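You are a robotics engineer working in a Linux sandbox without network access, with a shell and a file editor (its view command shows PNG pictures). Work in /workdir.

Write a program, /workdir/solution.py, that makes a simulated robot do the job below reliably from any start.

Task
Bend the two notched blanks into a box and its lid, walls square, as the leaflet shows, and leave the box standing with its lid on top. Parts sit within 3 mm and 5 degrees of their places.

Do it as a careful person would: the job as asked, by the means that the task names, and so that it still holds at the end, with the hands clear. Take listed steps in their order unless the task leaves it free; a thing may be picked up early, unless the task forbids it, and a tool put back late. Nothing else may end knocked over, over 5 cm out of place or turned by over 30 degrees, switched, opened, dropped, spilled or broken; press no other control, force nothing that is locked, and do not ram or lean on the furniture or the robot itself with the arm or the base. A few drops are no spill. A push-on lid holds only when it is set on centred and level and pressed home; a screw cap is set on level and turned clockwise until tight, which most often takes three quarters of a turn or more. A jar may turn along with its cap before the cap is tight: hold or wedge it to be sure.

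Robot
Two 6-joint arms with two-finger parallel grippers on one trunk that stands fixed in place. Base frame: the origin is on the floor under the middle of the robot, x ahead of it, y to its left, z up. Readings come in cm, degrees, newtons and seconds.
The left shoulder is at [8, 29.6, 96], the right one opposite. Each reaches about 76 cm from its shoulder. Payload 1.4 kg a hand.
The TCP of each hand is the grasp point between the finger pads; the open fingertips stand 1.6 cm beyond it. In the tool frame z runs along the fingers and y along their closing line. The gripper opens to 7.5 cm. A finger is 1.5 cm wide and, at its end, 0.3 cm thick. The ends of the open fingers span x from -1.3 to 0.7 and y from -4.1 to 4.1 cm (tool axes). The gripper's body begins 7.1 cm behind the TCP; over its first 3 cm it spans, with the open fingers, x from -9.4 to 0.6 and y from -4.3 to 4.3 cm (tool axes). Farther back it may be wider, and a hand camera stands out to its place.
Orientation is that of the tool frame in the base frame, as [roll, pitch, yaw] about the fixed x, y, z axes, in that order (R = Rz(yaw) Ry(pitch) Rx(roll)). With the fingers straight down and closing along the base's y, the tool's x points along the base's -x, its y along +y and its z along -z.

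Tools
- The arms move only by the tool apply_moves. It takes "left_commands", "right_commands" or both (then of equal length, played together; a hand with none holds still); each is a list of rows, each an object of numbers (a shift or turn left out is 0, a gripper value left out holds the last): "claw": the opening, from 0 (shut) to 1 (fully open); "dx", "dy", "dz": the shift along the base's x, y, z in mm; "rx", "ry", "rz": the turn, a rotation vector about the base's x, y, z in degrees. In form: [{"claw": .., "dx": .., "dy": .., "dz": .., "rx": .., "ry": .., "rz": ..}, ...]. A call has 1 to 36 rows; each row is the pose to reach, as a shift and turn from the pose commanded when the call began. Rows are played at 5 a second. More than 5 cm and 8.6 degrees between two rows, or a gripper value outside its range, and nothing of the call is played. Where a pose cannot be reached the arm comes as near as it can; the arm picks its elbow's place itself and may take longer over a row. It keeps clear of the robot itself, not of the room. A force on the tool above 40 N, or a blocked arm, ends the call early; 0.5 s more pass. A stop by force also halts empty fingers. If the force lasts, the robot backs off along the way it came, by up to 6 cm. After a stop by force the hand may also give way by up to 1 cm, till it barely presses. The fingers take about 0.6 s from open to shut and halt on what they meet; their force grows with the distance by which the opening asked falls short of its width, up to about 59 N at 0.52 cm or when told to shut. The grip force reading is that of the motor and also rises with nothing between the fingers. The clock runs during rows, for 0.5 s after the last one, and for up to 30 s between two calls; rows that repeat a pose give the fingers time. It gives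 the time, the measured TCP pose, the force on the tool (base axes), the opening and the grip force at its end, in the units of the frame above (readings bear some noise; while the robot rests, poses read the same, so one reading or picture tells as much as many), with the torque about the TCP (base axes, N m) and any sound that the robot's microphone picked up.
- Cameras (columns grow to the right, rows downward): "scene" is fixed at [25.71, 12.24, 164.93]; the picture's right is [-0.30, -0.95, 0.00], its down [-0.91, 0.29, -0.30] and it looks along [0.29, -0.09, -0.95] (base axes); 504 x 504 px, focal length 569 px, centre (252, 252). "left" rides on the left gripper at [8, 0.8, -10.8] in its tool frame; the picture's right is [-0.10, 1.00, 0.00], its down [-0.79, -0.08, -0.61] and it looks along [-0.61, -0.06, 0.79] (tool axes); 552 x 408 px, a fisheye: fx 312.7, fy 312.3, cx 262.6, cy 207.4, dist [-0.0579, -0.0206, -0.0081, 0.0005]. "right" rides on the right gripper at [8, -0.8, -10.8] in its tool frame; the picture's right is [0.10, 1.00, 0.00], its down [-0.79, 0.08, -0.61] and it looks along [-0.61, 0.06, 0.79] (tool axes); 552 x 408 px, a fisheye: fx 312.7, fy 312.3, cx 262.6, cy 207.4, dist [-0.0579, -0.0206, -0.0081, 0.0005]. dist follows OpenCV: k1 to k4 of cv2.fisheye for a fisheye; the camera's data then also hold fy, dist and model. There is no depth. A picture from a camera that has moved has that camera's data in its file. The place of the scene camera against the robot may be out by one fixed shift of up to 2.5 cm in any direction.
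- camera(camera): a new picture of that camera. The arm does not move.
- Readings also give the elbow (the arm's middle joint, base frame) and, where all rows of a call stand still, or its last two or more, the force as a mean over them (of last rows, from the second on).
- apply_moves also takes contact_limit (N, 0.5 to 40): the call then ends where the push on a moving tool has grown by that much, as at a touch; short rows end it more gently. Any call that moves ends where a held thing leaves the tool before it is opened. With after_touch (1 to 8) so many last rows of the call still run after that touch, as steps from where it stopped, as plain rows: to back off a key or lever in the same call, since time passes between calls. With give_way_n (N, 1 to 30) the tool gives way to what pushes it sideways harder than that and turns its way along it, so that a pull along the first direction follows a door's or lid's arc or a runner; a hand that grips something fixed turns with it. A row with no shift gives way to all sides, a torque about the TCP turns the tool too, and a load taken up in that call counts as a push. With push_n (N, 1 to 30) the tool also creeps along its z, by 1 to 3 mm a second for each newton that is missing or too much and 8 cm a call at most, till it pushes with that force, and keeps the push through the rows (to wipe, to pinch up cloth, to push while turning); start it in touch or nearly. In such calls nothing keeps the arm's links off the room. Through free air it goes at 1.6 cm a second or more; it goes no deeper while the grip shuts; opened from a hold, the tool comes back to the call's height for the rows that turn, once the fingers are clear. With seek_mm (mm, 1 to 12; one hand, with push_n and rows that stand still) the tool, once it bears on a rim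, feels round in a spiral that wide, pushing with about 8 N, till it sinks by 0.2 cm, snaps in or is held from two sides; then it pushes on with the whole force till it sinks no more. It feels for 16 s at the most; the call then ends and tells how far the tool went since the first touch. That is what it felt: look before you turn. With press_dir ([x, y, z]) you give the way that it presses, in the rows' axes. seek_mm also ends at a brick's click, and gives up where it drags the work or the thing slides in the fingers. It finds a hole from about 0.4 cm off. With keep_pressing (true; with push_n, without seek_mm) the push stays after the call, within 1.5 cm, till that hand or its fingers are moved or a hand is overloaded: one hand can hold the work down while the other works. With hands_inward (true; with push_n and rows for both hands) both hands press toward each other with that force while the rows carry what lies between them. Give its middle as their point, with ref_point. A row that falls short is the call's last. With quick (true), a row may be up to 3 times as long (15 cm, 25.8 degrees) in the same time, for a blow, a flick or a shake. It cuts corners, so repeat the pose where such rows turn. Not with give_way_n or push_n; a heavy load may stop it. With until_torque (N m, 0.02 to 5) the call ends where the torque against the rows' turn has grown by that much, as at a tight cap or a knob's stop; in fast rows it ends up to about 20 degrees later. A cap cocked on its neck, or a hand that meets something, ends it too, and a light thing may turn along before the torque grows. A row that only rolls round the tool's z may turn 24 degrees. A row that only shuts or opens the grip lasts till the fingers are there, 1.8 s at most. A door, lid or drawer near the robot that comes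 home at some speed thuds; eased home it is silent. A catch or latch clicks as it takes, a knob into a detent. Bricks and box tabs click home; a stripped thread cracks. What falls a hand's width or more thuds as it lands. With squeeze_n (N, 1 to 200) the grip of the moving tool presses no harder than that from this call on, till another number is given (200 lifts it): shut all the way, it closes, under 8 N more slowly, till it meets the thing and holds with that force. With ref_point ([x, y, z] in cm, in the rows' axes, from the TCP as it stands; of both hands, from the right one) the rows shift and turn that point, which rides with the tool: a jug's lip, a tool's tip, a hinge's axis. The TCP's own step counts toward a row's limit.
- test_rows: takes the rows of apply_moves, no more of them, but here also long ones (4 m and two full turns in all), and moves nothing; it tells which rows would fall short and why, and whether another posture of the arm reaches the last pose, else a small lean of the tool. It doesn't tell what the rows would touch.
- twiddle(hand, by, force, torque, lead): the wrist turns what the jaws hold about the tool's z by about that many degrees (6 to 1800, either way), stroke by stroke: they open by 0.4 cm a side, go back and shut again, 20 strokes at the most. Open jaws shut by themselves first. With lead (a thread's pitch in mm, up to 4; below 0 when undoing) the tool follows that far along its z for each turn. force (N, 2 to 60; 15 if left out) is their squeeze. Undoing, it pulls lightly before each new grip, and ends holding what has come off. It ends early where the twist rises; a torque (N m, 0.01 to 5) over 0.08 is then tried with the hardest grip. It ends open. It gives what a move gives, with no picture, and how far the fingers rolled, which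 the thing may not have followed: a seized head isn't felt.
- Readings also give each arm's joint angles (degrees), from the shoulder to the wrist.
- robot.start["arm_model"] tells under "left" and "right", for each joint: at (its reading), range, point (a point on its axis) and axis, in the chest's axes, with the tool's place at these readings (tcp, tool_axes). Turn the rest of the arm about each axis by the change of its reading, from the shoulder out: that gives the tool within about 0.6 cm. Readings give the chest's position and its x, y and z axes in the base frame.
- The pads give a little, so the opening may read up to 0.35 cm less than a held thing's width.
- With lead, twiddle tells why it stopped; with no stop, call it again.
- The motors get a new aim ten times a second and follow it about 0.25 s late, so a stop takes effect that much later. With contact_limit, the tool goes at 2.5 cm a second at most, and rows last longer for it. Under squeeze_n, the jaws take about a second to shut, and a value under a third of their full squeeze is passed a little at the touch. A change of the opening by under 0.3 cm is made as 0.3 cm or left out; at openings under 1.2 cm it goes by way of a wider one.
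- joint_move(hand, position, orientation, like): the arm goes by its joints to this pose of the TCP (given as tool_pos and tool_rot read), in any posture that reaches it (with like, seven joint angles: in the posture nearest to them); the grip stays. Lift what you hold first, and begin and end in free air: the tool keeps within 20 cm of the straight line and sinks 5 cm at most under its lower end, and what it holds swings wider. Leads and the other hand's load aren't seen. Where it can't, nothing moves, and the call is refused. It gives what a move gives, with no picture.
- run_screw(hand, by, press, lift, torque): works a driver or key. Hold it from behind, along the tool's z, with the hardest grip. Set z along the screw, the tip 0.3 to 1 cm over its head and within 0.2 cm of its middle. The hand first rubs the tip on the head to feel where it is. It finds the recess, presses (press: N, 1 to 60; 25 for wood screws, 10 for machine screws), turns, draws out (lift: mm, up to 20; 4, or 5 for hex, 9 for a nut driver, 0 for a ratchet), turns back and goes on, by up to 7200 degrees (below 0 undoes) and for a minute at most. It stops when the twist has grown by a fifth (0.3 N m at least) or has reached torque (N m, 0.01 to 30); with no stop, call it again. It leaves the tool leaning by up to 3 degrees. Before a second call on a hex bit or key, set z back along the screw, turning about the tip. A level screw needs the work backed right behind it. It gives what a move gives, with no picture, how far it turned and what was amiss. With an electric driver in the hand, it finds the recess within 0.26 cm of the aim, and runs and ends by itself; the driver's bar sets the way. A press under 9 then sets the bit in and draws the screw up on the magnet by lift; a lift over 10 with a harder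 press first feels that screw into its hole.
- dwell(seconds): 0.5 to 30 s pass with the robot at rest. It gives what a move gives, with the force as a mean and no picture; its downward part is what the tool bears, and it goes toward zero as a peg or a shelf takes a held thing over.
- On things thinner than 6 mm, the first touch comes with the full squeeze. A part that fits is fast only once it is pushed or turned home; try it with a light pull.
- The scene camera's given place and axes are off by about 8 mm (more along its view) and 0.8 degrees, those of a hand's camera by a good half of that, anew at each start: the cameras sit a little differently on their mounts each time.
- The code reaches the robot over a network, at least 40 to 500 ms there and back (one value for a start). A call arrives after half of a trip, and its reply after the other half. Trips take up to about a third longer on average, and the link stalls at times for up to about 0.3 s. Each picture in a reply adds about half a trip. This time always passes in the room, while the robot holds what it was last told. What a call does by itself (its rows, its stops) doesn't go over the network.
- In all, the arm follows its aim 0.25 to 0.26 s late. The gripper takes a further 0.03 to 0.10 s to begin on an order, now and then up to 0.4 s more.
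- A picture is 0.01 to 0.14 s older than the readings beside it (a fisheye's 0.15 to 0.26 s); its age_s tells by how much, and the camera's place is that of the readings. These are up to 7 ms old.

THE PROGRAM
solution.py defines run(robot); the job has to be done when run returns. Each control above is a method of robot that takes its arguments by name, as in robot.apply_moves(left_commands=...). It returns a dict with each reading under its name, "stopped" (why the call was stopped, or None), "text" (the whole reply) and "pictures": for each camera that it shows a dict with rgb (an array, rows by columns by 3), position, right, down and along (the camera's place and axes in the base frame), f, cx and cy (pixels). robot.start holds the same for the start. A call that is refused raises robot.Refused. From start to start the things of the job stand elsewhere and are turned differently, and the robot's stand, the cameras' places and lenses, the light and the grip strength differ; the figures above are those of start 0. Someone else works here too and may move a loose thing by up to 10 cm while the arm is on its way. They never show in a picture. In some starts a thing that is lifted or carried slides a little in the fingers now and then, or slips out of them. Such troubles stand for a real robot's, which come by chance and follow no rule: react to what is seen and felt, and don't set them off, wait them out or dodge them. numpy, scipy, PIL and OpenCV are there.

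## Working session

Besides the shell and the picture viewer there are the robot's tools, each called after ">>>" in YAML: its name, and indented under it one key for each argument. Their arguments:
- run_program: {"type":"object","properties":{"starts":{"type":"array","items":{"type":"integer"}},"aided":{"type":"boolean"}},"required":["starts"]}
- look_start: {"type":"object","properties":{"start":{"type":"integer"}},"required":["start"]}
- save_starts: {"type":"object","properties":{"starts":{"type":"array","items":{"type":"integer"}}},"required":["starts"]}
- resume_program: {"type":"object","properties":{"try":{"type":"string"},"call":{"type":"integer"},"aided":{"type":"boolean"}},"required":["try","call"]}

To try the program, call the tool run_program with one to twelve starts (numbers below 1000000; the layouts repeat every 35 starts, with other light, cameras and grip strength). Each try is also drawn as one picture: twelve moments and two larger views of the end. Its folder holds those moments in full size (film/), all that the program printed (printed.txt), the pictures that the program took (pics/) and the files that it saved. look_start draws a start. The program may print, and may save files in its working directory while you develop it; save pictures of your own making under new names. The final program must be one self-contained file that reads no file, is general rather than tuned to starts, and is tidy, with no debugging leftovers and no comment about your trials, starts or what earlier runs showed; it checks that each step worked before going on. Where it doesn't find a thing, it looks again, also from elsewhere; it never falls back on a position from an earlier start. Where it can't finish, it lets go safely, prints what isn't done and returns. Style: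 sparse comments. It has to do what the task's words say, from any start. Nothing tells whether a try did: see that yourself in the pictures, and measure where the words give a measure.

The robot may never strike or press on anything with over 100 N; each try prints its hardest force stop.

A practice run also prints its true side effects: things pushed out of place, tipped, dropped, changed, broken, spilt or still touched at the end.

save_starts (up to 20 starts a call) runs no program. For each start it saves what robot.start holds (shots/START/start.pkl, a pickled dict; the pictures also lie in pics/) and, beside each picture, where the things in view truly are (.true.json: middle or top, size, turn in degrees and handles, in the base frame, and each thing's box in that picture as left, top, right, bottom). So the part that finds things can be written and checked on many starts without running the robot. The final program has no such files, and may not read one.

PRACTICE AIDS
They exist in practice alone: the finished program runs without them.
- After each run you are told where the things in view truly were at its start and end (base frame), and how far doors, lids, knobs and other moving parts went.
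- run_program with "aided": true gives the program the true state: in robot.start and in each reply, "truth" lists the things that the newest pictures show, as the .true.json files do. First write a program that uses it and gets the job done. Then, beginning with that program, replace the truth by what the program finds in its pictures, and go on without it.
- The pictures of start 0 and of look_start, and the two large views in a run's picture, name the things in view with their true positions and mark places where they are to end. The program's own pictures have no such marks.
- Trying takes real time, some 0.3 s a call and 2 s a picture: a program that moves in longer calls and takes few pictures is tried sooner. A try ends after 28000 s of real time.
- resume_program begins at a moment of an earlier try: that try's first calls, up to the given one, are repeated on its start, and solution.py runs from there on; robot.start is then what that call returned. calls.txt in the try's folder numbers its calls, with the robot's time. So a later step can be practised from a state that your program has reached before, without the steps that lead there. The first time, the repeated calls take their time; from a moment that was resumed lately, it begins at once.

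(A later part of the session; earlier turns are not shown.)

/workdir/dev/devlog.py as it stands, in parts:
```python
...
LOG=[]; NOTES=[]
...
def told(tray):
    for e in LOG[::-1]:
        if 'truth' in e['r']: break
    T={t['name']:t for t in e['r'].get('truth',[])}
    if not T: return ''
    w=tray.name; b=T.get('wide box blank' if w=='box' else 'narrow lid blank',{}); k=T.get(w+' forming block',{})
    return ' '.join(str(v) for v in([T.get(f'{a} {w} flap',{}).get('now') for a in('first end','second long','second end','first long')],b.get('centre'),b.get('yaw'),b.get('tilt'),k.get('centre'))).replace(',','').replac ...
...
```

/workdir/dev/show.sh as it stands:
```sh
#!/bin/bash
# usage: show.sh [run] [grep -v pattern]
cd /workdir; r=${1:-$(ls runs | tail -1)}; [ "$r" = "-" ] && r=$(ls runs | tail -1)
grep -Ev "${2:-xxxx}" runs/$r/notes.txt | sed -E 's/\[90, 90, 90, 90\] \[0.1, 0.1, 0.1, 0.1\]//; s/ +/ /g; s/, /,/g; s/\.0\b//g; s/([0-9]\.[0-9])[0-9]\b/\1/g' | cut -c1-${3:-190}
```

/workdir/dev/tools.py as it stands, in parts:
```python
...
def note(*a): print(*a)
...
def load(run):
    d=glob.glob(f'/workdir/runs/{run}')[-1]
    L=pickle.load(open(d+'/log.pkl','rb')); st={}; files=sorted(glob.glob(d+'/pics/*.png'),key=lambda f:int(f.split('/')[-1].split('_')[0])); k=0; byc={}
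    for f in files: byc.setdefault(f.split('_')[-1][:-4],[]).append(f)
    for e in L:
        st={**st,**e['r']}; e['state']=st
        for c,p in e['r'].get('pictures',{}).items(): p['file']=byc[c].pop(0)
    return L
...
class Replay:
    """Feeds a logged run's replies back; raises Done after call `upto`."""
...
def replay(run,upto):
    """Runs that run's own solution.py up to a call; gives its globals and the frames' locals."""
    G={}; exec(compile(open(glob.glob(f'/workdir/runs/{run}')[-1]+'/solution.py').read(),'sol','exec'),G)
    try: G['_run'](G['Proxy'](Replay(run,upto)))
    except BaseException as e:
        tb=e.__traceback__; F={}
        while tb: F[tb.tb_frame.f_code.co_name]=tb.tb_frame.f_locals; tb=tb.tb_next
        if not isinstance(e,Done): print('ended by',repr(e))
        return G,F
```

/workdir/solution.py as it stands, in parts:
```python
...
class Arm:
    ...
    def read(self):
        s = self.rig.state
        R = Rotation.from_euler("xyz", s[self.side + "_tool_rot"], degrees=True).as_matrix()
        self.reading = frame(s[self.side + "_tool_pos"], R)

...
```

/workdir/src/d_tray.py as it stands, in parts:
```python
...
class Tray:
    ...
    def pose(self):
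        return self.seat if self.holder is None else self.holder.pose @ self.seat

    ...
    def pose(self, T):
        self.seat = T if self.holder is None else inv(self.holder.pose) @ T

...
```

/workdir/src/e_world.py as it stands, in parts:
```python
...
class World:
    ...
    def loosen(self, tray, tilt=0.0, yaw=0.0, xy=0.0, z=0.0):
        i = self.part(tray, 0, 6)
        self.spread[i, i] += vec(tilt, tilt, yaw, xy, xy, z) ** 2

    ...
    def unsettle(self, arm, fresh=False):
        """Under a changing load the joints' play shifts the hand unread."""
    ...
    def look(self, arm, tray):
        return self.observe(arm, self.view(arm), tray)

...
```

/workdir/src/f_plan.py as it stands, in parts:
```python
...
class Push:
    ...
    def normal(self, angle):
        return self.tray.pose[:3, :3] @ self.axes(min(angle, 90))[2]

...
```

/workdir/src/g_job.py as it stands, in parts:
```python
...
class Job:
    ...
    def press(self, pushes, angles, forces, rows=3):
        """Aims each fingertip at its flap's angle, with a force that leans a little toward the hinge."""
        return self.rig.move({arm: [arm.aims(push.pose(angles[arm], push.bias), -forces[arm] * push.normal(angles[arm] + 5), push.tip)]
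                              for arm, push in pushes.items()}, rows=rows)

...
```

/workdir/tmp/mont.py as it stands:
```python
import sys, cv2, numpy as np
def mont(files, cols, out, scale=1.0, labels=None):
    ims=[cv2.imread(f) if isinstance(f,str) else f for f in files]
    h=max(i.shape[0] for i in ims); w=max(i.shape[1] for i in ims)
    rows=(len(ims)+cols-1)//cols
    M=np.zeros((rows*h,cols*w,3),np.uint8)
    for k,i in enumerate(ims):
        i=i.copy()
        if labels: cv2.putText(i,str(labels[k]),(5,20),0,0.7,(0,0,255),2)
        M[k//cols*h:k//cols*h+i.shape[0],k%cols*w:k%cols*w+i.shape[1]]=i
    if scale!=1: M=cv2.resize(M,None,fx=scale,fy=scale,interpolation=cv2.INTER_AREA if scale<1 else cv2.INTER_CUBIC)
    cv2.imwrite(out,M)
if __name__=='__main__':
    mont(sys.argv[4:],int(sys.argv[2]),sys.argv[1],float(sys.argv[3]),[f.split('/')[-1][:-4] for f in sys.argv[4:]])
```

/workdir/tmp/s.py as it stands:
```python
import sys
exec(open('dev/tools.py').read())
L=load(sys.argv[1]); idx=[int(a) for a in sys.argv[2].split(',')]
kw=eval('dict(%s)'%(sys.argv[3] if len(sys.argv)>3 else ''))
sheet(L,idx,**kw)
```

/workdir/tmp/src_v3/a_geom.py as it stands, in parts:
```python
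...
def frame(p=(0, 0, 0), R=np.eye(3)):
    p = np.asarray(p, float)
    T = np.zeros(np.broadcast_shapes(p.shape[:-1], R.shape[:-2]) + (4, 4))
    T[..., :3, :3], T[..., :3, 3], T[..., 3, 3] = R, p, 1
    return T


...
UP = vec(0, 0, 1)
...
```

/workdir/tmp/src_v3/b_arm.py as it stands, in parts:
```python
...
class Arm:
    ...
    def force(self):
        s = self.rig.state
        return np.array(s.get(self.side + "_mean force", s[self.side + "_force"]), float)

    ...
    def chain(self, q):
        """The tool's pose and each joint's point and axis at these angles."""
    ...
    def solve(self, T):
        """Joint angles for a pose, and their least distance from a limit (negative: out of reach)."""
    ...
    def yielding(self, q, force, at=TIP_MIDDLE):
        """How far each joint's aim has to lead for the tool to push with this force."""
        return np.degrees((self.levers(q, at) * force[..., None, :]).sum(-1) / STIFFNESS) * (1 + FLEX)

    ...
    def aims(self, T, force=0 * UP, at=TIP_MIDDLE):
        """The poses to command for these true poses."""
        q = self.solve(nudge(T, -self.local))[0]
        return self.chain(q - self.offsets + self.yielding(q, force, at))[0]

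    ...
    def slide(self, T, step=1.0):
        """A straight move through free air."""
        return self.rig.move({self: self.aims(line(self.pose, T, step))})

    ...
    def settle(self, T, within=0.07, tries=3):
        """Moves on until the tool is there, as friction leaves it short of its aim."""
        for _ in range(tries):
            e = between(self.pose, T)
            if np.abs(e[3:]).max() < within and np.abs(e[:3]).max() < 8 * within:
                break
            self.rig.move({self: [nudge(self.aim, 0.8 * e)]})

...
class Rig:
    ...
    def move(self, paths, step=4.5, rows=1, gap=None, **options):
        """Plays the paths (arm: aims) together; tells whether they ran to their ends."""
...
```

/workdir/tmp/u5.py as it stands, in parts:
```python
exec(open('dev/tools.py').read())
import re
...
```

```bash
cd /workdir; dev/show.sh 033_start3 "cheapest|mount|baulk" 150 | awk -F'[][]' '$2>=157 && $2<=283' | head -120; python3 tmp/s.py 033_start3 163,164,175,176 "k=2,cols=2,scale=.8"
```

```text
[157] see l box 100 150 chi 1 [-0,-0.3,-0.5,0.4,0,-0.1] [89,90,92,90]
[157] slewn [45.2 22.8 80.7] -21.6 
[157] lid [46.3 1.6 79.5 ] -36.1 [-0. 0. -0. 0.]
[157] plan lid [6. 5.7 4.5] 1 [-8.9,-24,32.2,0.4,1.8,0] N 26/29 m 30 3 [11.2,12.7,25.6,0.6,2.1,0] N 22/29 m 30
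[161] see l lid 100 156 chi 7 [-0.3,-0.3,0,0.1,-0.2,0.3] [0,0,0,0]
[162] see r lid 100 127 chi 1 [0.1,0.3,0.1,-0,-0,-0.1] [0,0,0,0]
[165] see l lid 100 149 chi 0 [-0,-0,0,0,-0,0] [0,0,0,0]
[166] see r lid 100 128 chi 1 [0.1,0.1,-0.1,0,0,0] [0,0,0,0]
[175] see l lid 68 90 chi 30 [0,1.5,-1.3,-0.5,0,0.6] [0,18,0,-30]
[176] see r lid 75 88 chi 20 [1,-0.2,0.6,-0.1,-0.6,0.2] [0,16,0,-24]
[176] l at 17.0 r 2.0 hold 0.4 [0.1 0.2] F [-3. -1. 12.] | [ -0. 16. 0. -24.]
[176] r at 20.5 r 2.2 hold 0.0 [ 1. -0.4] F [-1. -0. 4.] | [0 0.1 0 0] [46.7 0.2 79.7] -38 165 [46.6 0 77.5]
[177] bent False [0 0.1 0 0] [46.8 0.2 79] -37 180 [46.6 0 77.5] [-0. 17. 0. 21.] [-0.0 -0.0] [-0.3 0.2 ]
[180] see l lid 97 144 chi 15 [-0.3,-0,0.7,0.3,0.3,0.3] [0,2,0,3]
[181] see r lid 100 127 chi 1 [-0.1,-0.1,-0.1,0,0.1,-0.1] [0,1,0,2]
[184] see l lid 100 155 chi 15 [-0.1,0,-0.3,-0.1,-0.2,0.1] [0,1,0,1]
[185] see r lid 100 135 chi 14 [0.2,0.2,0.4,-0.2,0.3,-0] [0,1,0,1]
[196] see l lid 100 133 chi 1 [0,0,-0,-0,-0.1,-0.1] [0,2,0,2]
[197] see r lid 100 119 chi 1 [0.1,0.1,0.1,-0.1,0.1,-0.1] [0,1,0,1]
[197] l at 1.9 r 1.9 hold 0.5 [0. 0.] F [ 1. -1. 18.] | [-0. 1. 0. 1.]
[197] r at 5.8 r 2.1 hold 0.4 [ 0.1 -0.1] F [ 2. 1. 13.] | [0 0.1 0 0.1] [46.8 0.2 79] -37 180 -
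[199] see l lid 82 106 chi 15 [-0.9,1.1,0.1,-0.3,0.1,0.2] [0,14,0,-5]
[200] see r lid 90 106 chi 5 [-0.4,0.7,-0.5,0.3,0.2,0] [0,15,0,-4]
[200] l at 19.2 r 2.0 hold 0.4 [ 0.1 -0. ] F [-2. 0. 23.] | [-0. 15. 0. -4.]
[200] r at -3.6 r 2.2 hold -1.0 [ 0.9 -0.4] F [ 2. -0. 6.] | [0 0.5 0 0.1] [46.8 0.2 79.3] -37 174 [46.6 0 77.5]
[201] bent False [0 0.5 0 0.1] [46.8 0.2 79] -37 180 [46.6 0 77.5] [-0. 19. 0. 0.] [-0.0 -0.0] [-0.5 0.3]
[204] see l lid 96 143 chi 3 [-0.1,-0.1,0.9,0.2,0,0.2] [0,1,0,0]
[205] see r lid 98 146 chi 4 [0.2,0.3,0.3,-0.3,0.1,-0] [0,2,0,0]
[208] see l lid 100 152 chi 13 [-0.1,-0.1,-0.1,-0.1,-0.3,0.1] [0,2,0,0]
[209] see r lid 100 128 chi 2 [0,0.1,0,-0,0.1,-0] [0,1,0,0]
[218] see l lid 73 94 chi 16 [-0.6,0.4,0.4,-0.2,0.2,0.7] [0,22,0,-11]
[219] see r lid 57 70 chi 17 [-0.5,1.2,-0.9,0.2,0.6,0.1] [0,25,0,-9]
[219] l at 36.4 r 2.0 hold 0.3 [ 0.3 -0. ] F [-7. -1. 12.] | [ -0. 22. 0. -11.]
[219] r at 8.4 r 2.2 hold 0.1 [ 0.9 -0.5] F [1. 1. 6.] | [0 0.6 0 0.1] [46.9 0.4 79.5] -36 169 [46.6 0 77.5]
[220] bent False [0 0.6 0 0.2] [47 0.4 79.1] -36 180 [46.6 0 77.5] [-0. 36. 0. 8.] [-0.1 -0.0] [-0.6 0.4]
[220] plan lid [6. 5.9 3. ] 1 [-7.7,-19.6,50.2,0.3,1.7,0] N 27/30 m 30 3 [18.4,3.3,-8.2,0.5,1.9,0] N 22/30 m 30
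[225] see l lid 99 160 chi 24 [-0,0,0.5,0.3,0.1,0.2] [0,4,0,1]
[226] see r lid 91 135 chi 3 [0.2,0.1,0.2,-0,0.2,-0.1] [0,3,0,1]
[229] see l lid 100 154 chi 8 [-0.1,-0.1,-0,-0.1,-0.2,0.1] [0,3,0,1]
[230] see r lid 92 132 chi 12 [0.1,-0.1,0.2,-0,0.3,0] [0,3,0,1]
[239] see l lid 100 148 chi 3 [-0.1,0.1,-0.1,-0.1,-0.2,-0.1] [0,1,0,1]
[240] see r lid 93 121 chi 0 [0.1,0,0.1,0,0.1,-0.1] [0,1,0,1]
[240] l at 3.2 r 1.8 hold 0.5 [ 0. -0.] F [ 1. -0. 18.] | [-0. 1. 0. 1.]
[240] r at 5.6 r 2.2 hold 0.6 [0. 0.] F [ 0. 1. 14.] | [0 0.7 0 0.2] [47 0.4 79] -36 180 [46.6 0 77.5]
[242] see l lid 98 147 chi 5 [-0,0.4,-0.1,-0.2,-0.1,-0.3] [0,2,0,1]
[243] see r lid 96 125 chi 0 [0.1,0.2,0.1,-0.1,0.1,-0.1] [0,2,0,1]
[243] l at 4.1 r 1.8 hold 0.5 [ 0. -0.] F [ 5. -1. 25.] | [-0. 2. 0. 1.]
[243] r at 5.1 r 2.2 hold 0.5 [0.1 0. ] F [ 5. -1. 24.] | [0 0.8 0 0.3] [46.9 0.4 79] -36 180 [46.6 0 77.5]
[245] see l lid 100 150 chi 3 [-0,0.1,-0.1,-0.1,-0,-0.2] [0,6,0,2]
[246] see r lid 90 118 chi 0 [-0.1,0.2,0,-0,0.1,0] [0,6,0,2]
[246] l at 8.5 r 1.8 hold 0.5 [ 0. -0.] F [ 5. -1. 27.] | [0. 6. 0. 2.]
[246] r at 6.2 r 2.2 hold 0.5 [0. 0.] F [ 5. -0. 26.] | [0 5.7 0 1.1] [46.9 0.4 79] -36 180 [46.6 0 77.5]
[248] see l lid 90 137 chi 2 [0,0,-0,-0,0,-0.1] [0,13,0,3]
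[249] see r lid 98 128 chi 0 [-0,0.2,0.1,-0,0,-0] [0,13,0,3]
[249] l at 15.6 r 1.8 hold 0.5 [ 0.1 -0. ] F [ 2. -1. 28.] | [ 0. 13. 0. 3.]
[249] r at 8.2 r 2.2 hold 0.6 [0. 0.] F [ 6. -1. 28.] | [0 11.7 0 3.2] [46.9 0.4 79] -36 180 [46.6 0 77.5]
[251] see l lid 89 136 chi 2 [-0.4,0.4,-0,0,-0,0.1] [0,21,0,5]
[252] see r lid 94 112 chi 2 [-0.1,0.3,0.1,-0.1,-0,-0.3] [0,21,0,4]
[252] l at 22.4 r 1.8 hold 0.5 [ 0.1 -0. ] F [-1. 1. 28.] | [-0. 21. 0. 4.]
[252] r at 8.1 r 2.2 hold 0.5 [0.1 0. ] F [ 8. 0. 29.] | [0 19.6 0 3.7] [46.9 0.4 79] -36 180 -
[254] see l lid 96 198 chi 1 [-0.3,-0.1,-0.2,-0,-0.1,0.1] [0,26,0,7]
[255] see r lid 93 166 chi 1 [-0.2,0.2,-0.1,-0.1,-0,-0.2] [0,27,0,7]
[255] l at 27.7 r 1.8 hold 0.5 [ 0.1 -0. ] F [-1. 1. 26.] | [-0. 27. 0. 7.]
[255] r at 10.9 r 2.2 hold 0.6 [0. 0.] F [ 7. -0. 33.] | [0 25.3 0 6.7] [46.9 0.4 79] -36 179 -
[257] see l lid 94 196 chi 2 [-0.8,0.2,-0.5,-0,-0.1,0] [0,26,0,20]
[258] see r lid 98 170 chi 1 [-0.3,-0,-0.3,-0.1,-0,0.1] [0,26,0,20]
[258] l at 27.1 r 1.8 hold 0.5 [ 0.1 -0. ] F [ 1. 1. 26.] | [-0. 26. 0. 20.]
[258] r at 23.4 r 1.6 hold 0.6 [0. 0.] F [ 1. -0. 32.] | [0 25.5 0 21] [46.9 0.3 79.1] -37 179 -
[260] see l lid 93 246 chi 21 [0.4,-0.8,-2,-0.3,-0.4,-0.2] [0,25,0,60]
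[261] see r lid 90 187 chi 9 [0.2,0.9,0.1,-0.5,-0.4,0.2] [0,25,0,59]
[261] l at 23.9 r 1.8 hold 0.6 [ 0. -0.] F [ 7. -1. 26.] | [-0. 25. 0. 59.]
[261] r at 61.9 r 1.7 hold 0.7 [0.1 0. ] F [-9. -0. 26.] | [0 25.8 0 43.3] [46.6 0.1 79] -38 180 -
[263] see l lid 98 238 chi 2 [-0.6,0.5,-0.3,-0.1,-0.2,0.1] [0,37,0,60]
[264] see r lid 96 131 chi 8 [-1.2,0.7,-0.3,0.1,0.1,-0.2] [0,37,0,60]
[264] l at 36.4 r 1.6 hold 0.6 [0.1 0. ] F [ 0. 0. 27.] | [-0. 37. 0. 60.]
[264] r at 56.9 r 0.6 hold 2.1 [-1.8 -0.2] F [ 2. 1. 18.] | [0 35.4 0 44.2] [46.7 0.1 79.1] -38 177 -
[265] bent False [0 35.5 0 44.2] [46.6 0 79] -38 180 - [-0. 36. 0. 57.] [0. 0.] [0.3 0.0]
[268] see l lid 94 256 chi 4 [-0.4,-0.5,-0.7,-0.1,-0.3,0.1] [0,35,0,64]
[269] see r lid 66 99 chi 3 [-0.1,-0,-0.2,-0.2,0,0.2] [0,36,0,63]
[272] see l lid 91 200 chi 1 [0.1,-0,-0,0,-0,-0.1] [0,35,0,64]
[273] see r lid 95 139 chi 3 [-0.1,0.2,-0.1,-0.1,-0.2,0.2] [0,36,0,63]
[281] see l lid 81 195 chi 5 [-0.9,0.7,-0,-0.1,-0.2,0.1] [0,40,0,59]
[282] see r lid 81 72 chi 16 [-1.7,1.1,0.2,0.1,0.5,-0.3] [0,40,0,59]
[282] l at 40.3 r 1.8 hold 0.5 [0.2 0. ] F [-1. -2. 16.] | [-0. 40. 0. 59.]
[282] r at 58.2 r 0.6 hold 2.1 [-2.1 -0.8] F [ 1. 1. 11.] | [0 35.5 0 44.2] [46.6 0 79.2] -38 176 -
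[283] bent False [0 35.6 0 44.2] [46.6 0 79] -38 180 - [-0. 40. 0. 58.] [-0.0 0. ] [0.5 0.3]Traceback (most recent call last):
  File "/workdir/tmp/s.py", line 5, in <module>
    sheet(L,idx,**kw)
    ~~~~~^^^^^^^^^^^^
  File "<string>", line 40, in sheet
  File "<string>", line 17, in pic
IndexError: list index out of range
```

View /workdir/tmp/m.png

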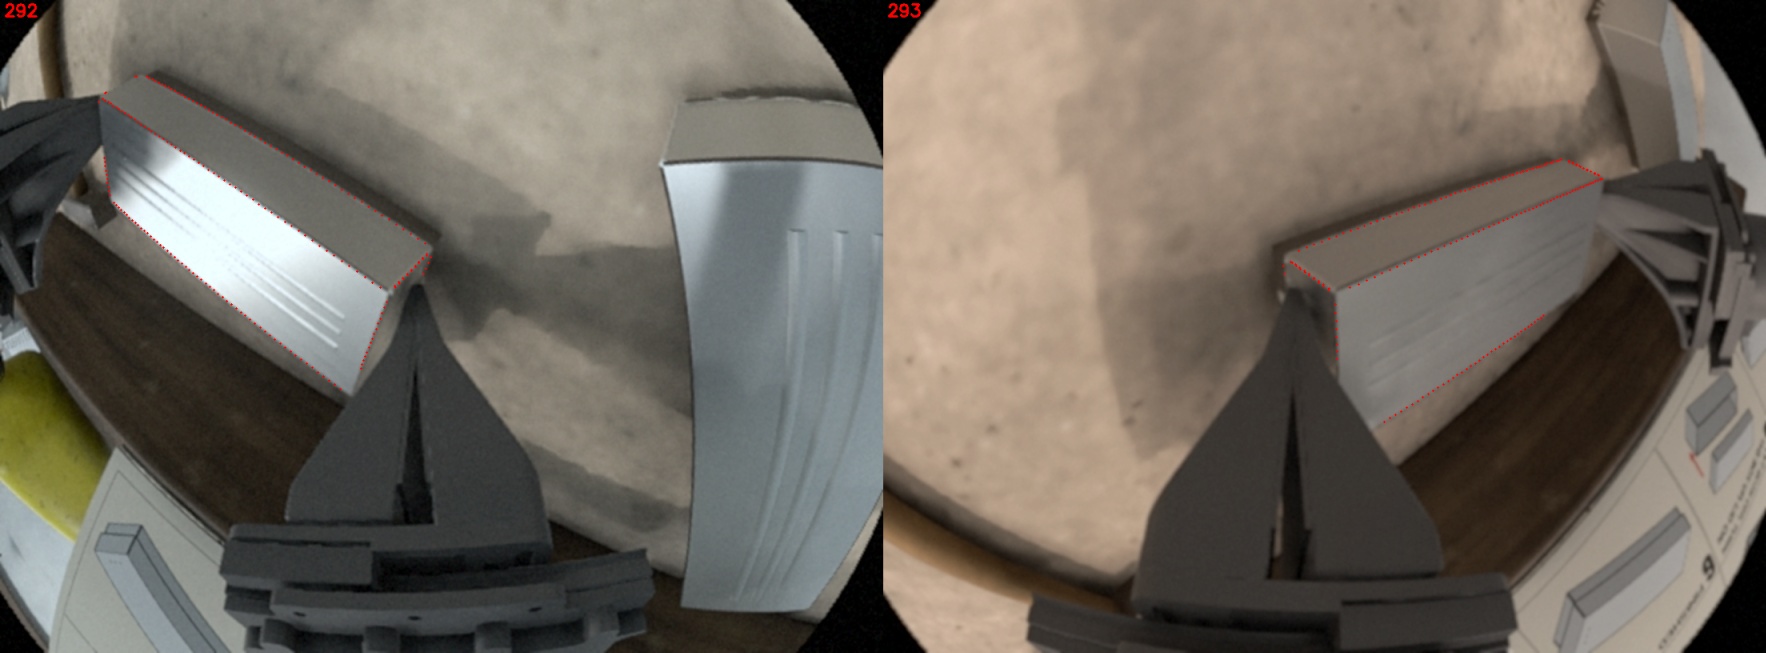

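```bash
cd /workdir; cat >> dev/devlog.py <<'E'
import io, base64, zlib
SNAPS={}
def _dump(o,robot):
    class P(pickle.Pickler):
        def persistent_id(s,x):
            if x is robot: return 'robot'
            if x is robot.Refused: return 'Refused'
            if isinstance(x,type) and globals().get(x.__name__) is x: return 'g:'+x.__name__
            if isinstance(x,np.ndarray) and x.ndim==3 and x.dtype=='u1': return 'none'
    b=io.BytesIO(); P(b).dump(o); return zlib.compress(b.getvalue(),1)
def restore(robot,data=None):
    class U(pickle.Unpickler):
        def persistent_load(s,k): return robot if k=='robot' else robot.Refused if k=='Refused' else None if k=='none' else globals()[k[2:]]
    return U(io.BytesIO(zlib.decompress(data or base64.b64decode(SNAP)))).load()
def _snapped(name):
    f=getattr(Job,name)
    def g(self,*a):
        try: SNAPS.setdefault((len(LOG)-1,name),_dump((self,a),self.rig.robot))
        except Exception as e: note('nosnap',name,e)
        return f(self,*a)
    setattr(Job,name,g)
for _n in 'form fold stroke press_home squeeze slew pick turn_over cover survey set_down assemble work orient'.split():
    if hasattr(Job,_n): _snapped(_n)
_devrun=devrun
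def devrun(robot,f):
    _devrun(robot,f); pickle.dump(SNAPS,open('snaps.pkl','wb'))
E
cat > dev/snap.py <<'E'
"""snap.py RUN [CALL NAME]: lists snapshots, or prints one as source."""
import sys,pickle,base64,glob
S=pickle.load(open(glob.glob(f'/workdir/runs/{sys.argv[1]}')[-1]+'/snaps.pkl','rb'))
if len(sys.argv)<3: print(' '.join(f'{c}:{n}' for c,n in S))
else: print('SNAP=',repr(base64.b64encode(S[int(sys.argv[2]),sys.argv[3]])))
E
cat > dev/build.sh <<'E'
#!/bin/bash
# usage: build.sh [experiment.py [RUN CALL NAME]]
cd /workdir
if [ -n "$1" ]; then cat src/[a-y]*.py dev/devlog.py $1 > solution.py; else cat src/*.py dev/devlog.py > solution.py; fi
if [ -n "$2" ]; then python3 dev/snap.py $2 $3 $4 >> solution.py; fi
cat >> solution.py <<'F'
_run = run
def run(robot): devrun(robot, _run)
F
python3 -m py_compile solution.py
E
cat > tmp/resnap.py <<'E'
exec(open('dev/tools.py').read())
run=sys.argv[1]; d=f'/workdir/runs/{run}'
G={}; dl=open('dev/devlog.py').read()
exec(compile(open(d+'/solution.py').read()+dl[dl.index('import io, base64'):],'sol','exec'),G)
try: G['_run'](G['Proxy'](Replay(run,int(sys.argv[2]))))
except Done: pass
pickle.dump(G['SNAPS'],open(d+'/snaps.pkl','wb')); print(list(G['SNAPS'])[-6:])
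E
export OMP_NUM_THREADS=1 OPENBLAS_NUM_THREADS=1; (time python3 tmp/resnap.py 033_start9 296) 2>&1 | tail -5 & (python3 tmp/resnap.py 033_start8 306) 2>&1 | tail -3; wait
```

```text
[(208, 'squeeze'), (222, 'slew'), (239, 'fold'), (248, 'stroke'), (287, 'press_home'), (296, 'survey')]

real	0m49.546s
user	0m48.216s
sys	0m0.806s
[(177, 'stroke'), (223, 'squeeze'), (235, 'slew'), (255, 'fold'), (260, 'stroke'), (298, 'press_home')]
```

```bash
cd /workdir; cat > dev/x1.py <<'E'
def run(robot):
    job,(pushes,force,touches)=restore(robot); rig=job.rig; tray=job.lid
    F=lambda:[round(float(a.force@p.normal(90)),1) for a,p in pushes.items()]
    note('force',[round(float(v),1) for v in force.values()])
    for want in (11,13,15,17,19):
        job.press(pushes,dict.fromkeys(pushes,90),dict.fromkeys(pushes,8),rows=5)
        for _ in range(8):
            short={a:want-a.force@p.normal(90) for a,p in pushes.items()}
            if max(short.values())<.7: break
            rig.move({a:[a.chain(a.solve(a.aim)[0]+a.yielding(a.joints,-np.clip(short[a],0,2.5)*p.normal(93),p.tip))[0]] for a,p in pushes.items()},rows=2)
        note('want',want,F(),told(tray))
        P={a:a.pose for a in pushes}
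        for off in (1.5,2.2,2.9,3.6,4.3):
            rig.move({a:a.aims(frame([off*p.normal(90)])@P[a]) for a,p in pushes.items()},rows=5)
            note('  off',off,F(),[round(float((a.pose-P[a])[:3,3]@p.normal(90)),2) for a,p in pushes.items()],told(tray))
            if min(F())>-2.5: break
        for a in pushes: job.world.unsettle(a,fresh=True)
        job.world.loosen(tray,yaw=1,xy=.3)
        for a in pushes: job.world.look(a,tray)
        for a,p in pushes.items(): a.slide(p.pose(90,.4*UP)); a.settle(p.pose(90,.4*UP))
E
dev/build.sh dev/x1.py 033_start9 287 press_home
```

```text
(no output)
```

>>> resume_program:
  try: "033_start9"
  call: 287
  aided: true

```text
start 9: the program ran to its end; ended at 535 s after 71 calls; force stops 0; side effects: tin lid former is still touched; tin lid end a is still touched; picture: runs/034_start9/film.png
truly, at the start (base frame, cm): 
truly, at the end (base frame, cm): wide box blank middle [48.3, 21.3, 80.5], turned 33.0 degrees; narrow lid blank middle [51.6, 4.0, 79.0], turned 75.0 degrees; first end lid flap middle [53.5, 11.0, 77.9], turned to 91.6 degrees (shut 0.0, open 90.0); second end lid flap middle [49.7, -3.0, 78.0], turned to 88.8 degrees (shut 0.0, open 90.0); first long box flap middle [49.8, 19.1, 78.7], turned to 91.0 degrees (shut 0.0, open 90.0); second long lid flap middle [48.8, 4.8, 77.9], turned to 90.9 degrees (shut 0.0, open 90.0); lid forming block middle [51.6, 4.0, 77.5], turned 75.0 degrees; first long lid flap middle [54.4, 3.3, 78.0], turned to 90.0 degrees (shut 0.0, open 90.0); box forming block middle [48.3, 21.3, 78.2], turned 33.0 degrees; second end box flap middle [42.4, 17.5, 78.6], turned to 90.0 degrees (shut 0.0, open 90.0); second long box flap middle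 [46.8, 23.6, 78.7], turned to 90.6 degrees (shut 0.0, open 90.0); first end box flap middle [54.1, 25.1, 78.7], turned to 91.2 degrees (shut 0.0, open 90.0); small tapping hammer middle [48.6, -17.7, 76.9], turned -170.0 degrees; timber baulk middle [72.3, 9.8, 80.5], turned 90.0 degrees; tin box leaflet middle [72.9, 17.8, 99.0], turned -90.0 degrees; lid middle [66.6, -21.9, 91.2], turned 94.0 degrees
truly, parts that move: first long lid flap turns from 0 (shut) to 90 (open) degrees: 0 at the start, 0 to 90 on the way, 90 at the end; second long lid flap turns from 0 (shut) to 90 (open) degrees: 0 at the start, 0 to 91.1 on the way, 90.9 at the end; second end lid flap turns from 0 (shut) to 90 (open) degrees: 0 at the start, 0 to 90.1 on the way, 88.8 at the end; first end lid flap turns from 0 (shut) to 90 (open) degrees: 0 at the start, 0 to 92.7 on the way, 91.6 at the end; first long box flap turns from 0 (shut) to 90 (open) degrees: 91 at the start, 91 to 91 on the way, 91 at the end; second end box flap turns from 0 (shut) to 90 (open) degrees: 90 at the start, 90 to 90 on the way, 90 at the end; second long box flap turns from 0 (shut) to 90 (open) degrees: 90.6 at the start, 90.6 to 90.6 on the way, 90.6 at the end; first end box flap turns from 0 (shut) to 90 (open) degrees: 91.2 at the start, 91.2 to 91.2 on the way, 91.2 at the end
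```

```bash
cd /workdir; dev/show.sh - "  see" 170
```

```text
[0] force [11.7,16]
[2] want 11 [10.7,12.1] [92.3 91 83.9 90] [51.4 2.9 79] 77 180 [51.4 2.9 77.5]
[3] off 1.5 [0.2,-1.6] [1.3,1.2] [92.3 91 83.9 90] [51.4 2.9 79] 77 180 [51.4 2.9 77.5]
[15] want 13 [12.5,13] [92.5 91 84.1 90] [51.4 2.9 79] 77 180 [51.4 2.9 77.5]
[16] off 1.5 [-0,-1.4] [1.2,1.4] [92.5 91 84.1 90] [51.5 2.9 79.1] 77 179 [51.4 2.9 77.5]
[28] want 15 [15,15.2] [92.7 91 89.8 90] [51.4 2.9 79.1] 77 180 [51.4 2.9 77.5]
[29] off 1.5 [-0.8,-0.4] [1.4,1.5] [92.7 91 89.8 90] [51.4 2.9 79.1] 77 180 [51.4 2.9 77.5]
[41] want 17 [16.4,17.7] [92.7 90.9 90 90] [51.5 2.9 79.1] 77 180 [51.4 2.9 77.5]
[42] off 1.5 [-0.5,-1.5] [1.2,1.5] [92.7 90.9 90 90] [51.4 2.9 79.1] 77 180 [51.4 2.9 77.5]
[56] want 19 [19.5,20.6] [92.6 90.9 90.1 90] [51.5 2.9 79] 77 180 [51.4 2.9 77.5]
[57] off 1.5 [-5.5,-1.6] [0.4,1.5] [92 90.9 89.7 90] [51.4 2.9 79.1] 77 179 [51.4 2.9 77.5]
[58] off 2.2 [-6.9,-1.5] [0.5,2.2] [91.9 90.9 89.1 90] [51.4 3 79.3] 77 178 [51.4 2.9 77.5]
[59] off 2.9 [-7.6,-1.2] [1.0,2.9] [91.8 90.9 89 90] [51.4 3.5 79.4] 77 178 [51.5 3.5 77.5]
[60] off 3.6 [-7.6,-1] [1.8,3.6] [91.8 90.9 88.9 90] [51.5 4.2 79.5] 77 178 [51.5 4.2 77.5]
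[61] off 4.3 [-8,-1.5] [2.5,4.3] [91.7 90.9 88.8 90] [51.6 4.9 79.5] 76 178 [51.6 4.9 77.5]
```

```bash
cd /workdir; cat > dev/x1.py <<'E'
def run(robot):
    job,(pushes,force,touches)=restore(robot); rig=job.rig; tray=job.lid
    F=lambda:[round(float(a.force@p.normal(90)),1) for a,p in pushes.items()]
    for want in (19.5,21,22):
        job.press(pushes,dict.fromkeys(pushes,90),dict.fromkeys(pushes,8),rows=5)
        for _ in range(9):
            short={a:want-a.force@p.normal(90) for a,p in pushes.items()}
            if max(short.values())<.7: break
            rig.move({a:[a.chain(a.solve(a.aim)[0]+a.yielding(a.joints,-np.clip(short[a],0,3)*p.normal(93),p.tip))[0]] for a,p in pushes.items()},rows=2)
        note('want',want,F(),told(tray))
        P={a:a.pose for a in pushes}
        def go(arms,off,down):
            rig.move({a:a.aims(frame([off*pushes[a].normal(90)-down*UP])@P[a]) for a in arms},rows=5)
            note('  off',off,down,F(),[(a.pose-P[a])[:3,3].round(2) for a,p in pushes.items()],[round(float(a.force[2])) for a in pushes],told(tray))
        go(pushes,1.5,0)
        for down in (.6,.9,1.2,1.5):
            caught=[a for a,p in pushes.items() if a.force@p.normal(90)<-3.2]
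            if not caught: break
            go(caught,1.3,down)
        go(pushes,2,0)
        for a in pushes: job.world.unsettle(a,fresh=True)
        job.world.loosen(tray,yaw=1,xy=.3)
        for a in pushes: job.world.look(a,tray)
        for a,p in pushes.items(): a.slide(p.pose(90,.4*UP)); a.settle(p.pose(90,.4*UP))
E
dev/build.sh dev/x1.py 033_start9 287 press_home
```

```text
(no output)
```

>>> resume_program:
  try: "033_start9"
  call: 287
  aided: true

```text
start 9: the program ran to its end; ended at 532 s after 64 calls; force stops 0; side effects: tin lid former is still touched; tin lid end a is still touched; tin lid end b is still touched; picture: runs/035_start9/film.png
truly, at the start (base frame, cm): 
truly, at the end (base frame, cm): wide box blank middle [48.3, 21.3, 80.5], turned 33.0 degrees; narrow lid blank middle [51.4, 2.8, 80.4], turned 79.0 degrees; first end lid flap middle [52.8, 9.9, 79.6], turned to 89.8 degrees (shut 0.0, open 90.0); second end lid flap middle [50.0, -4.3, 79.1], turned to 88.6 degrees (shut 0.0, open 90.0); first long box flap middle [49.8, 19.1, 78.7], turned to 91.0 degrees (shut 0.0, open 90.0); second long lid flap middle [48.5, 3.4, 79.4], turned to 90.8 degrees (shut 0.0, open 90.0); lid forming block middle [51.4, 2.7, 77.5], turned 79.0 degrees; first long lid flap middle [54.3, 2.2, 79.3], turned to 90.0 degrees (shut 0.0, open 90.0); box forming block middle [48.3, 21.3, 78.2], turned 33.0 degrees; second end box flap middle [42.4, 17.5, 78.6], turned to 90.0 degrees (shut 0.0, open 90.0); second long box flap middle [46.8, 23.6, 78.7], turned to 90.6 degrees (shut 0.0, open 90.0); first end box flap middle [54.1, 25.1, 78.7], turned to 91.2 degrees (shut 0.0, open 90.0); small tapping hammer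 middle [48.6, -17.7, 76.9], turned -170.0 degrees; timber baulk middle [72.3, 9.8, 80.5], turned 90.0 degrees; tin box leaflet middle [72.9, 17.8, 99.0], turned -90.0 degrees; lid middle [66.6, -21.9, 91.2], turned 94.0 degrees
truly, parts that move: first end lid flap turns from 0 (shut) to 90 (open) degrees: 86.1 at the start, 86.1 to 92.6 on the way, 89.8 at the end; second end lid flap turns from 0 (shut) to 90 (open) degrees: 77.4 at the start, 77.4 to 90.1 on the way, 88.6 at the end; first long box flap turns from 0 (shut) to 90 (open) degrees: 91 at the start, 91 to 91 on the way, 91 at the end; second long lid flap turns from 0 (shut) to 90 (open) degrees: 91.1 at the start, 90.8 to 91.1 on the way, 90.8 at the end; first long lid flap turns from 0 (shut) to 90 (open) degrees: 90 at the start, 90 to 90 on the way, 90 at the end; second end box flap turns from 0 (shut) to 90 (open) degrees: 90 at the start, 90 to 90 on the way, 90 at the end; second long box flap turns from 0 (shut) to 90 (open) degrees: 90.6 at the start, 90.6 to 90.6 on the way, 90.6 at the end; first end box flap turns from 0 (shut) to 90 (open) degrees: 91.2 at the start, 91.2 to 91.2 on the way, 91.2 at the end
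```

```bash
cd /workdir; dev/show.sh - "  see" 220 | sed 's/array//g'
```

```text
[5] want 19.5 [19.7,18.9] [92.3 91 90.1 90] [51.4 2.9 79.1] 77 180 [51.4 2.9 77.5]
[6] off 1.5 0 [-4.4,0.4] [([0.1,0.3,0.5]),([-0.1,-1.4,0.0])] [0,0] [91.3 91 89.7 90] [51.4 2.9 79.3] 77 179 [51.4 2.9 77.5]
[7] off 1.3 0.6 [-3.1,0.1] [([0.1 ,0.3,0.2 ]),([-0.1,-1.4,0.0])] [1,0] [91.3 91 89.7 90] [51.4 2.9 79.1] 77 180 [51.4 2.9 77.5]
[8] off 2 0 [-6,-1.5] [([0.1,0.4,0.6]),([-0.6 ,-1.9 ,-0.1])] [0,-1] [91.2 91 89.7 90] [51.4 2.9 79.3] 77 178 [51.4 2.9 77.5]
[24] want 21 [22,24.2] [91.6 90.9 89.5 90] [51.5 2.9 79.3] 77 178 [51.4 2.9 77.5]
[25] off 1.5 0 [-5.8,-8.8] [([0.2 ,0.3,0.4]),([ 0.6,-0.2,0.9 ])] [0,-1] [90.5 90.9 89.5 90] [51.4 2.9 79.7] 77 179 [51.4 2.9 77.5]
[26] off 1.3 0.6 [-2.3,-4] [([0.1,0.2,0.2]),([ 0.6,-0.1,0.4 ])] [2,0] [90.4 90.9 89.4 90] [51.4 2.9 79.4] 77 179 [51.4 2.9 77.5]
[27] off 1.3 0.9 [-2.9,-3.5] [([0.1,0.2,0.2 ]),([ 0.6 ,-0.1,0.1])] [1,3] [90.4 90.9 89.4 90] [51.4 2.9 79.3] 77 178 [51.4 2.9 77.5]
[28] off 1.3 1.2 [-3,-3.3] [([0.1,0.3 ,0.1]),([ 0.6,-0.2,0.1])] [1,4] [90.3 90.9 89.4 90] [51.4 2.9 79.2] 77 178 [51.4 2.9 77.5]
[29] off 1.3 1.5 [-2.6,-1.2] [([0.1,0.3,0.1]),([ 0.6,-0.1,0.0])] [1,7] [90.3 90.9 89.3 90] [51.4 2.9 79.2] 77 179 [51.4 2.9 77.5]
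[30] off 2 0 [-6.4,-10.3] [([0.1,0.3,0.4]),([ 0.6,-0.2,1.0])] [0,-2] [90 90.9 89.3 90] [51.4 2.9 79.8] 77 179 [51.4 2.9 77.5]
[48] want 22 [22,23] [91.5 90.9 89.2 90] [51.5 2.8 79.7] 78 178 [51.4 2.8 77.5]
[49] off 1.5 0 [-5.6,-6.8] [([0.1,0.3,0.5]),([ 0.6,-0.0,0.5])] [0,-1] [91 90.9 89.2 90] [51.4 2.8 80] 78 178 [51.4 2.8 77.5]
[50] off 1.3 0.6 [-3.6,-4.1] [([0.1,0.3 ,0.0]),([ 0.6,-0.1,0.3])] [2,0] [90.9 90.9 89.2 90] [51.4 2.8 79.7] 78 179 [51.4 2.8 77.5]
[51] off 1.3 0.9 [-3.4,-5.9] [([ 0.0,0.3,-0.1]),([ 0.7 ,-0.1,0.1])] [2,0] [90.9 90.9 89.1 90] [51.4 2.8 79.5] 78 179 [51.4 2.8 77.5]
[52] off 1.3 1.2 [-3.3,-4.1] [([ 0.0,0.3,-0.4]),([ 0.6,-0.1,-0.2])] [1,2] [90.8 90.9 89.1 90] [51.4 2.8 79.1] 78 179 [51.4 2.8 77.5]
[53] off 1.3 1.5 [-2.4,-1.9] [([ 0.1,0.3,-0.6]),([ 0.6,-0.1 ,-0.3])] [3,4] [90.8 90.9 89 90] [51.4 2.8 79] 78 180 [51.4 2.8 77.5]
[54] off 2 0 [-6.9,-10.2] [([0.1,0.3,0.4 ]),([ 0.6,-0.2,1.0])] [-2,-2] [90.2 90.9 89 90] [51.4 2.9 80.2] 78 179 [51.4 2.8 77.5]
```

```bash
cd /workdir; python3 - <<'E'
s=open('dev/x1.py').read()
s=s.replace("""        for down in (.6,.9,1.2,1.5):
            caught=[a for a,p in pushes.items() if a.force@p.normal(90)<-3.2]
            if not caught: break
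            go(caught,1.3,down)
""","""        caught=[a for a,p in pushes.items() if a.force@p.normal(90)<-3.2]
        for down in range(1,9):
            caught=[a for a in caught if (a.pose-P[a])[2,3]>-0.7 and a.force[2]<24]
            if not caught: break
            rig.move({a:a.aims(frame([1.2*pushes[a].normal(90)-min(.3*down,.9)*UP])@P[a],-3*down*UP,pushes[a].tip) for a in caught},rows=3)
            note('  down',down,F(),[(a.pose-P[a])[:3,3].round(2) for a,p in pushes.items()],[round(float(a.force[2])) for a in pushes],told(tray)[:45])
        go(pushes,1.5,0.6)
""").replace("(19.5,21,22)","(19.5,21)")
open('dev/x1.py','w').write(s)
E
dev/build.sh dev/x1.py 033_start9 287 press_home
```

```text
(no output)
```

>>> resume_program:
  try: "033_start9"
  call: 287
  aided: true

```text
start 9: the program ran to its end; ended at 518 s after 54 calls; force stops 1, the hardest at 40 N; side effects: tin lid end b is still touched; picture: runs/036_start9/film.png
truly, at the start (base frame, cm): 
truly, at the end (base frame, cm): wide box blank middle [48.3, 21.3, 80.5], turned 33.0 degrees; narrow lid blank middle [51.3, 2.6, 79.2], turned 78.0 degrees; second end lid flap middle [49.8, -4.5, 78.1], turned to 89.4 degrees (shut 0.0, open 90.0); first end lid flap middle [52.8, 9.7, 78.0], turned to 88.1 degrees (shut 0.0, open 90.0); first long box flap middle [49.8, 19.1, 78.7], turned to 91.0 degrees (shut 0.0, open 90.0); second long lid flap middle [48.5, 3.2, 78.0], turned to 91.0 degrees (shut 0.0, open 90.0); lid forming block middle [51.3, 2.6, 77.5], turned 78.0 degrees; first long lid flap middle [54.2, 2.0, 78.1], turned to 90.0 degrees (shut 0.0, open 90.0); box forming block middle [48.3, 21.3, 78.2], turned 33.0 degrees; second end box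 flap middle [42.4, 17.5, 78.6], turned to 90.0 degrees (shut 0.0, open 90.0); second long box flap middle [46.8, 23.6, 78.7], turned to 90.6 degrees (shut 0.0, open 90.0); first end box flap middle [54.1, 25.1, 78.7], turned to 91.2 degrees (shut 0.0, open 90.0); small tapping hammer middle [48.6, -17.7, 76.9], turned -170.0 degrees; timber baulk middle [72.3, 9.8, 80.5], turned 90.0 degrees; tin box leaflet middle [72.9, 17.8, 99.0], turned -90.0 degrees; lid middle [66.6, -21.9, 91.2], turned 94.0 degrees
truly, parts that move: first end lid flap turns from 0 (shut) to 90 (open) degrees: 86.1 at the start, 86.1 to 92.6 on the way, 88.1 at the end; second end lid flap turns from 0 (shut) to 90 (open) degrees: 77.4 at the start, 77.4 to 90.1 on the way, 89.4 at the end; first long box flap turns from 0 (shut) to 90 (open) degrees: 91 at the start, 91 to 91 on the way, 91 at the end; second long lid flap turns from 0 (shut) to 90 (open) degrees: 91.1 at the start, 91 to 91.1 on the way, 91 at the end; first long lid flap turns from 0 (shut) to 90 (open) degrees: 90 at the start, 90 to 90 on the way, 90 at the end; second end box flap turns from 0 (shut) to 90 (open) degrees: 90 at the start, 90 to 90 on the way, 90 at the end; second long box flap turns from 0 (shut) to 90 (open) degrees: 90.6 at the start, 90.6 to 90.6 on the way, 90.6 at the end; first end box flap turns from 0 (shut) to 90 (open) degrees: 91.2 at the start, 91.2 to 91.2 on the way, 91.2 at the end
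```

```bash
cd /workdir; dev/show.sh - "  see" 220 | sed 's/array//g'
```

```text
[5] want 19.5 [19.1,20.2] [92.2 91 90.1 90] [51.4 2.9 79.1] 77 180 [51.4 2.9 77.5]
[6] off 1.5 0 [-4.5,-0] [([0.1,0.3,0.5]),([-0.1,-1.4,0.0])] [0,0] [91.3 91 89.8 90] [51.4 2.9 79.2] 77 179 [51.4 2.9 77.5]
[7] down 1 [-3.1,-0.3] [([0.1 ,0.3,0.2]),([-0.1 ,-1.4,0.0])] [3,0] [91.2 91 89.8 90] [51.4 2.9 79.1] 77 18
[8] down 2 [-0.4,-0.2] [([0.0,0.2 ,0.1]),([-0.1 ,-1.4,0.0])] [11,0] [91.2 91 89.8 90] [51.4 2.9 79] 77 18
[9] down 3 [0.1,-0.2] [([0.0,0.1,0.1]),([-0.1 ,-1.4,0.0])] [16,0] [91.1 91 89.8 90] [51.4 2.9 79] 77 18
[10] down 4 [-0.2,-0.1] [([0.0,0.1,0.0]),([-0.1 ,-1.4,0.0])] [18,0] [91.1 91 89.8 90] [51.4 2.9 79] 77 18
[11] down 5 [-0.6,-0.5] [([ 0.1 ,0.0,-0.0]),([-0.1 ,-1.4,0.0])] [20,0] [90.9 91 89.8 90] [51.4 2.9 79] 77 18
[12] down 6 [-0.2,-0.3] [([ 0.0,0.0,-0.1]),([-0.1 ,-1.4,0.0])] [22,0] [90.7 91 89.8 90] [51.4 2.9 79] 77 18
[13] down 7 [-0.4,-0.2] [([-0.1,0.0,-0.2]),([-0.1 ,-1.4,0.0])] [23,0] [90.3 91 89.8 90] [51.4 2.9 79] 77 18
[14] STOPPED stopped in row 2 (left hand): the force on the tool passed its limit at 40 N (the readings are from after the stop); the commanded pose is now the mea
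[14] down 8 [-0.9,0.4] [([-0.0,0.4,-0.7]),([-0.1,-1.4,0.0])] [3,0] [90.2 91 89.8 90] [51.4 2.9 79] 77 18
[15] off 1.5 0.6 [-2.4,0.1] [([ 0.1 ,1.1,-0.7 ]),([-0.1,-1.4 ,-0.3])] [1,1] [90.2 91 89.8 90] [51.4 2.9 79] 77 180 [51.4 2.9 77.5]
[16] off 2 0 [-0.7,-1.1] [([ 0.3,2.1,-0.6]),([-0.1,-1.8,-0.1])] [-1,-1] [90.2 91 89.8 90] [51.4 2.9 79] 77 180 [51.4 2.9 77.5]
[33] want 21 [20.9,21.5] [91.4 91 89.9 90] [51.4 2.9 79.1] 78 180 [51.4 2.9 77.5]
[34] off 1.5 0 [-6.7,-9.2] [([0.1 ,0.3 ,0.2]),([ 0.7,-0.2,0.6 ])] [1,-2] [89.7 91 89.9 90] [51.4 2.9 79.2] 78 179 [51.4 2.9 77.5]
[35] down 1 [-3.6,-4.6] [([0.0,0.1,0.1]),([ 0.7,-0.2,0.2])] [7,1] [89.6 91 89.8 90] [51.4 2.9 79.1] 78 18
[36] down 2 [-3.5,-5.9] [([0.0,0.2 ,0.0]),([ 0.7,-0.2,0.1])] [13,5] [89.6 91 89.8 90] [51.4 2.9 79] 78 18
[37] down 3 [-1.3,-2.8] [([ 0.0,0.1,-0.0]),([ 0.6 ,-0.1,0.1])] [19,12] [89.5 91 89.8 90] [51.4 2.9 79] 78 18
[38] down 4 [-1,-3.3] [([ 0.0,0.0,-0.0]),([ 0.6,-0.1,0.1 ])] [20,14] [89.2 91 89.8 90] [51.4 2.9 79] 78 18
[39] down 5 [-0.3,-2.8] [([-0.0,0.0,-0.1]),([ 0.5,-0.1,0.0])] [24,17] [88.8 91 89.7 90] [51.4 2.9 79] 78 18
[40] down 6 [-0.9,-2.2] [([-0.0,0.4,-0.8 ]),([ 0.3,-0.1 ,-0.1])] [24,19] [88.4 91 89.7 90] [51.4 2.9 79] 78 18
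[41] down 7 [-0.7,-1.9] [([-0.0,0.4,-0.8 ]),([ 0.4 ,-0.1,-0.1])] [22,23] [88.4 91 89.7 90] [51.4 2.8 79] 78 18
[42] down 8 [-0.8,-2.1] [([-0.0,0.4,-0.8 ]),([ 0.3,-0.0,-0.1])] [23,25] [88.4 91 89.7 90] [51.4 2.8 79] 78 18
[43] off 1.5 0.6 [-1.9,-4] [([ 0.2,1.0,-0.6 ]),([ 0.6,-0.2,0.1])] [1,0] [88.4 91 89.6 90] [51.4 2.8 79.1] 78 180 [51.4 2.9 77.5]
[44] off 2 0 [-0.6,-8] [([ 0.4,2.2,-0.5]),([ 0.6,-0.6 ,0.7])] [0,-2] [88.3 91 89.6 90] [51.3 2.6 79.4] 78 177 [51.3 2.7 77.5]
```

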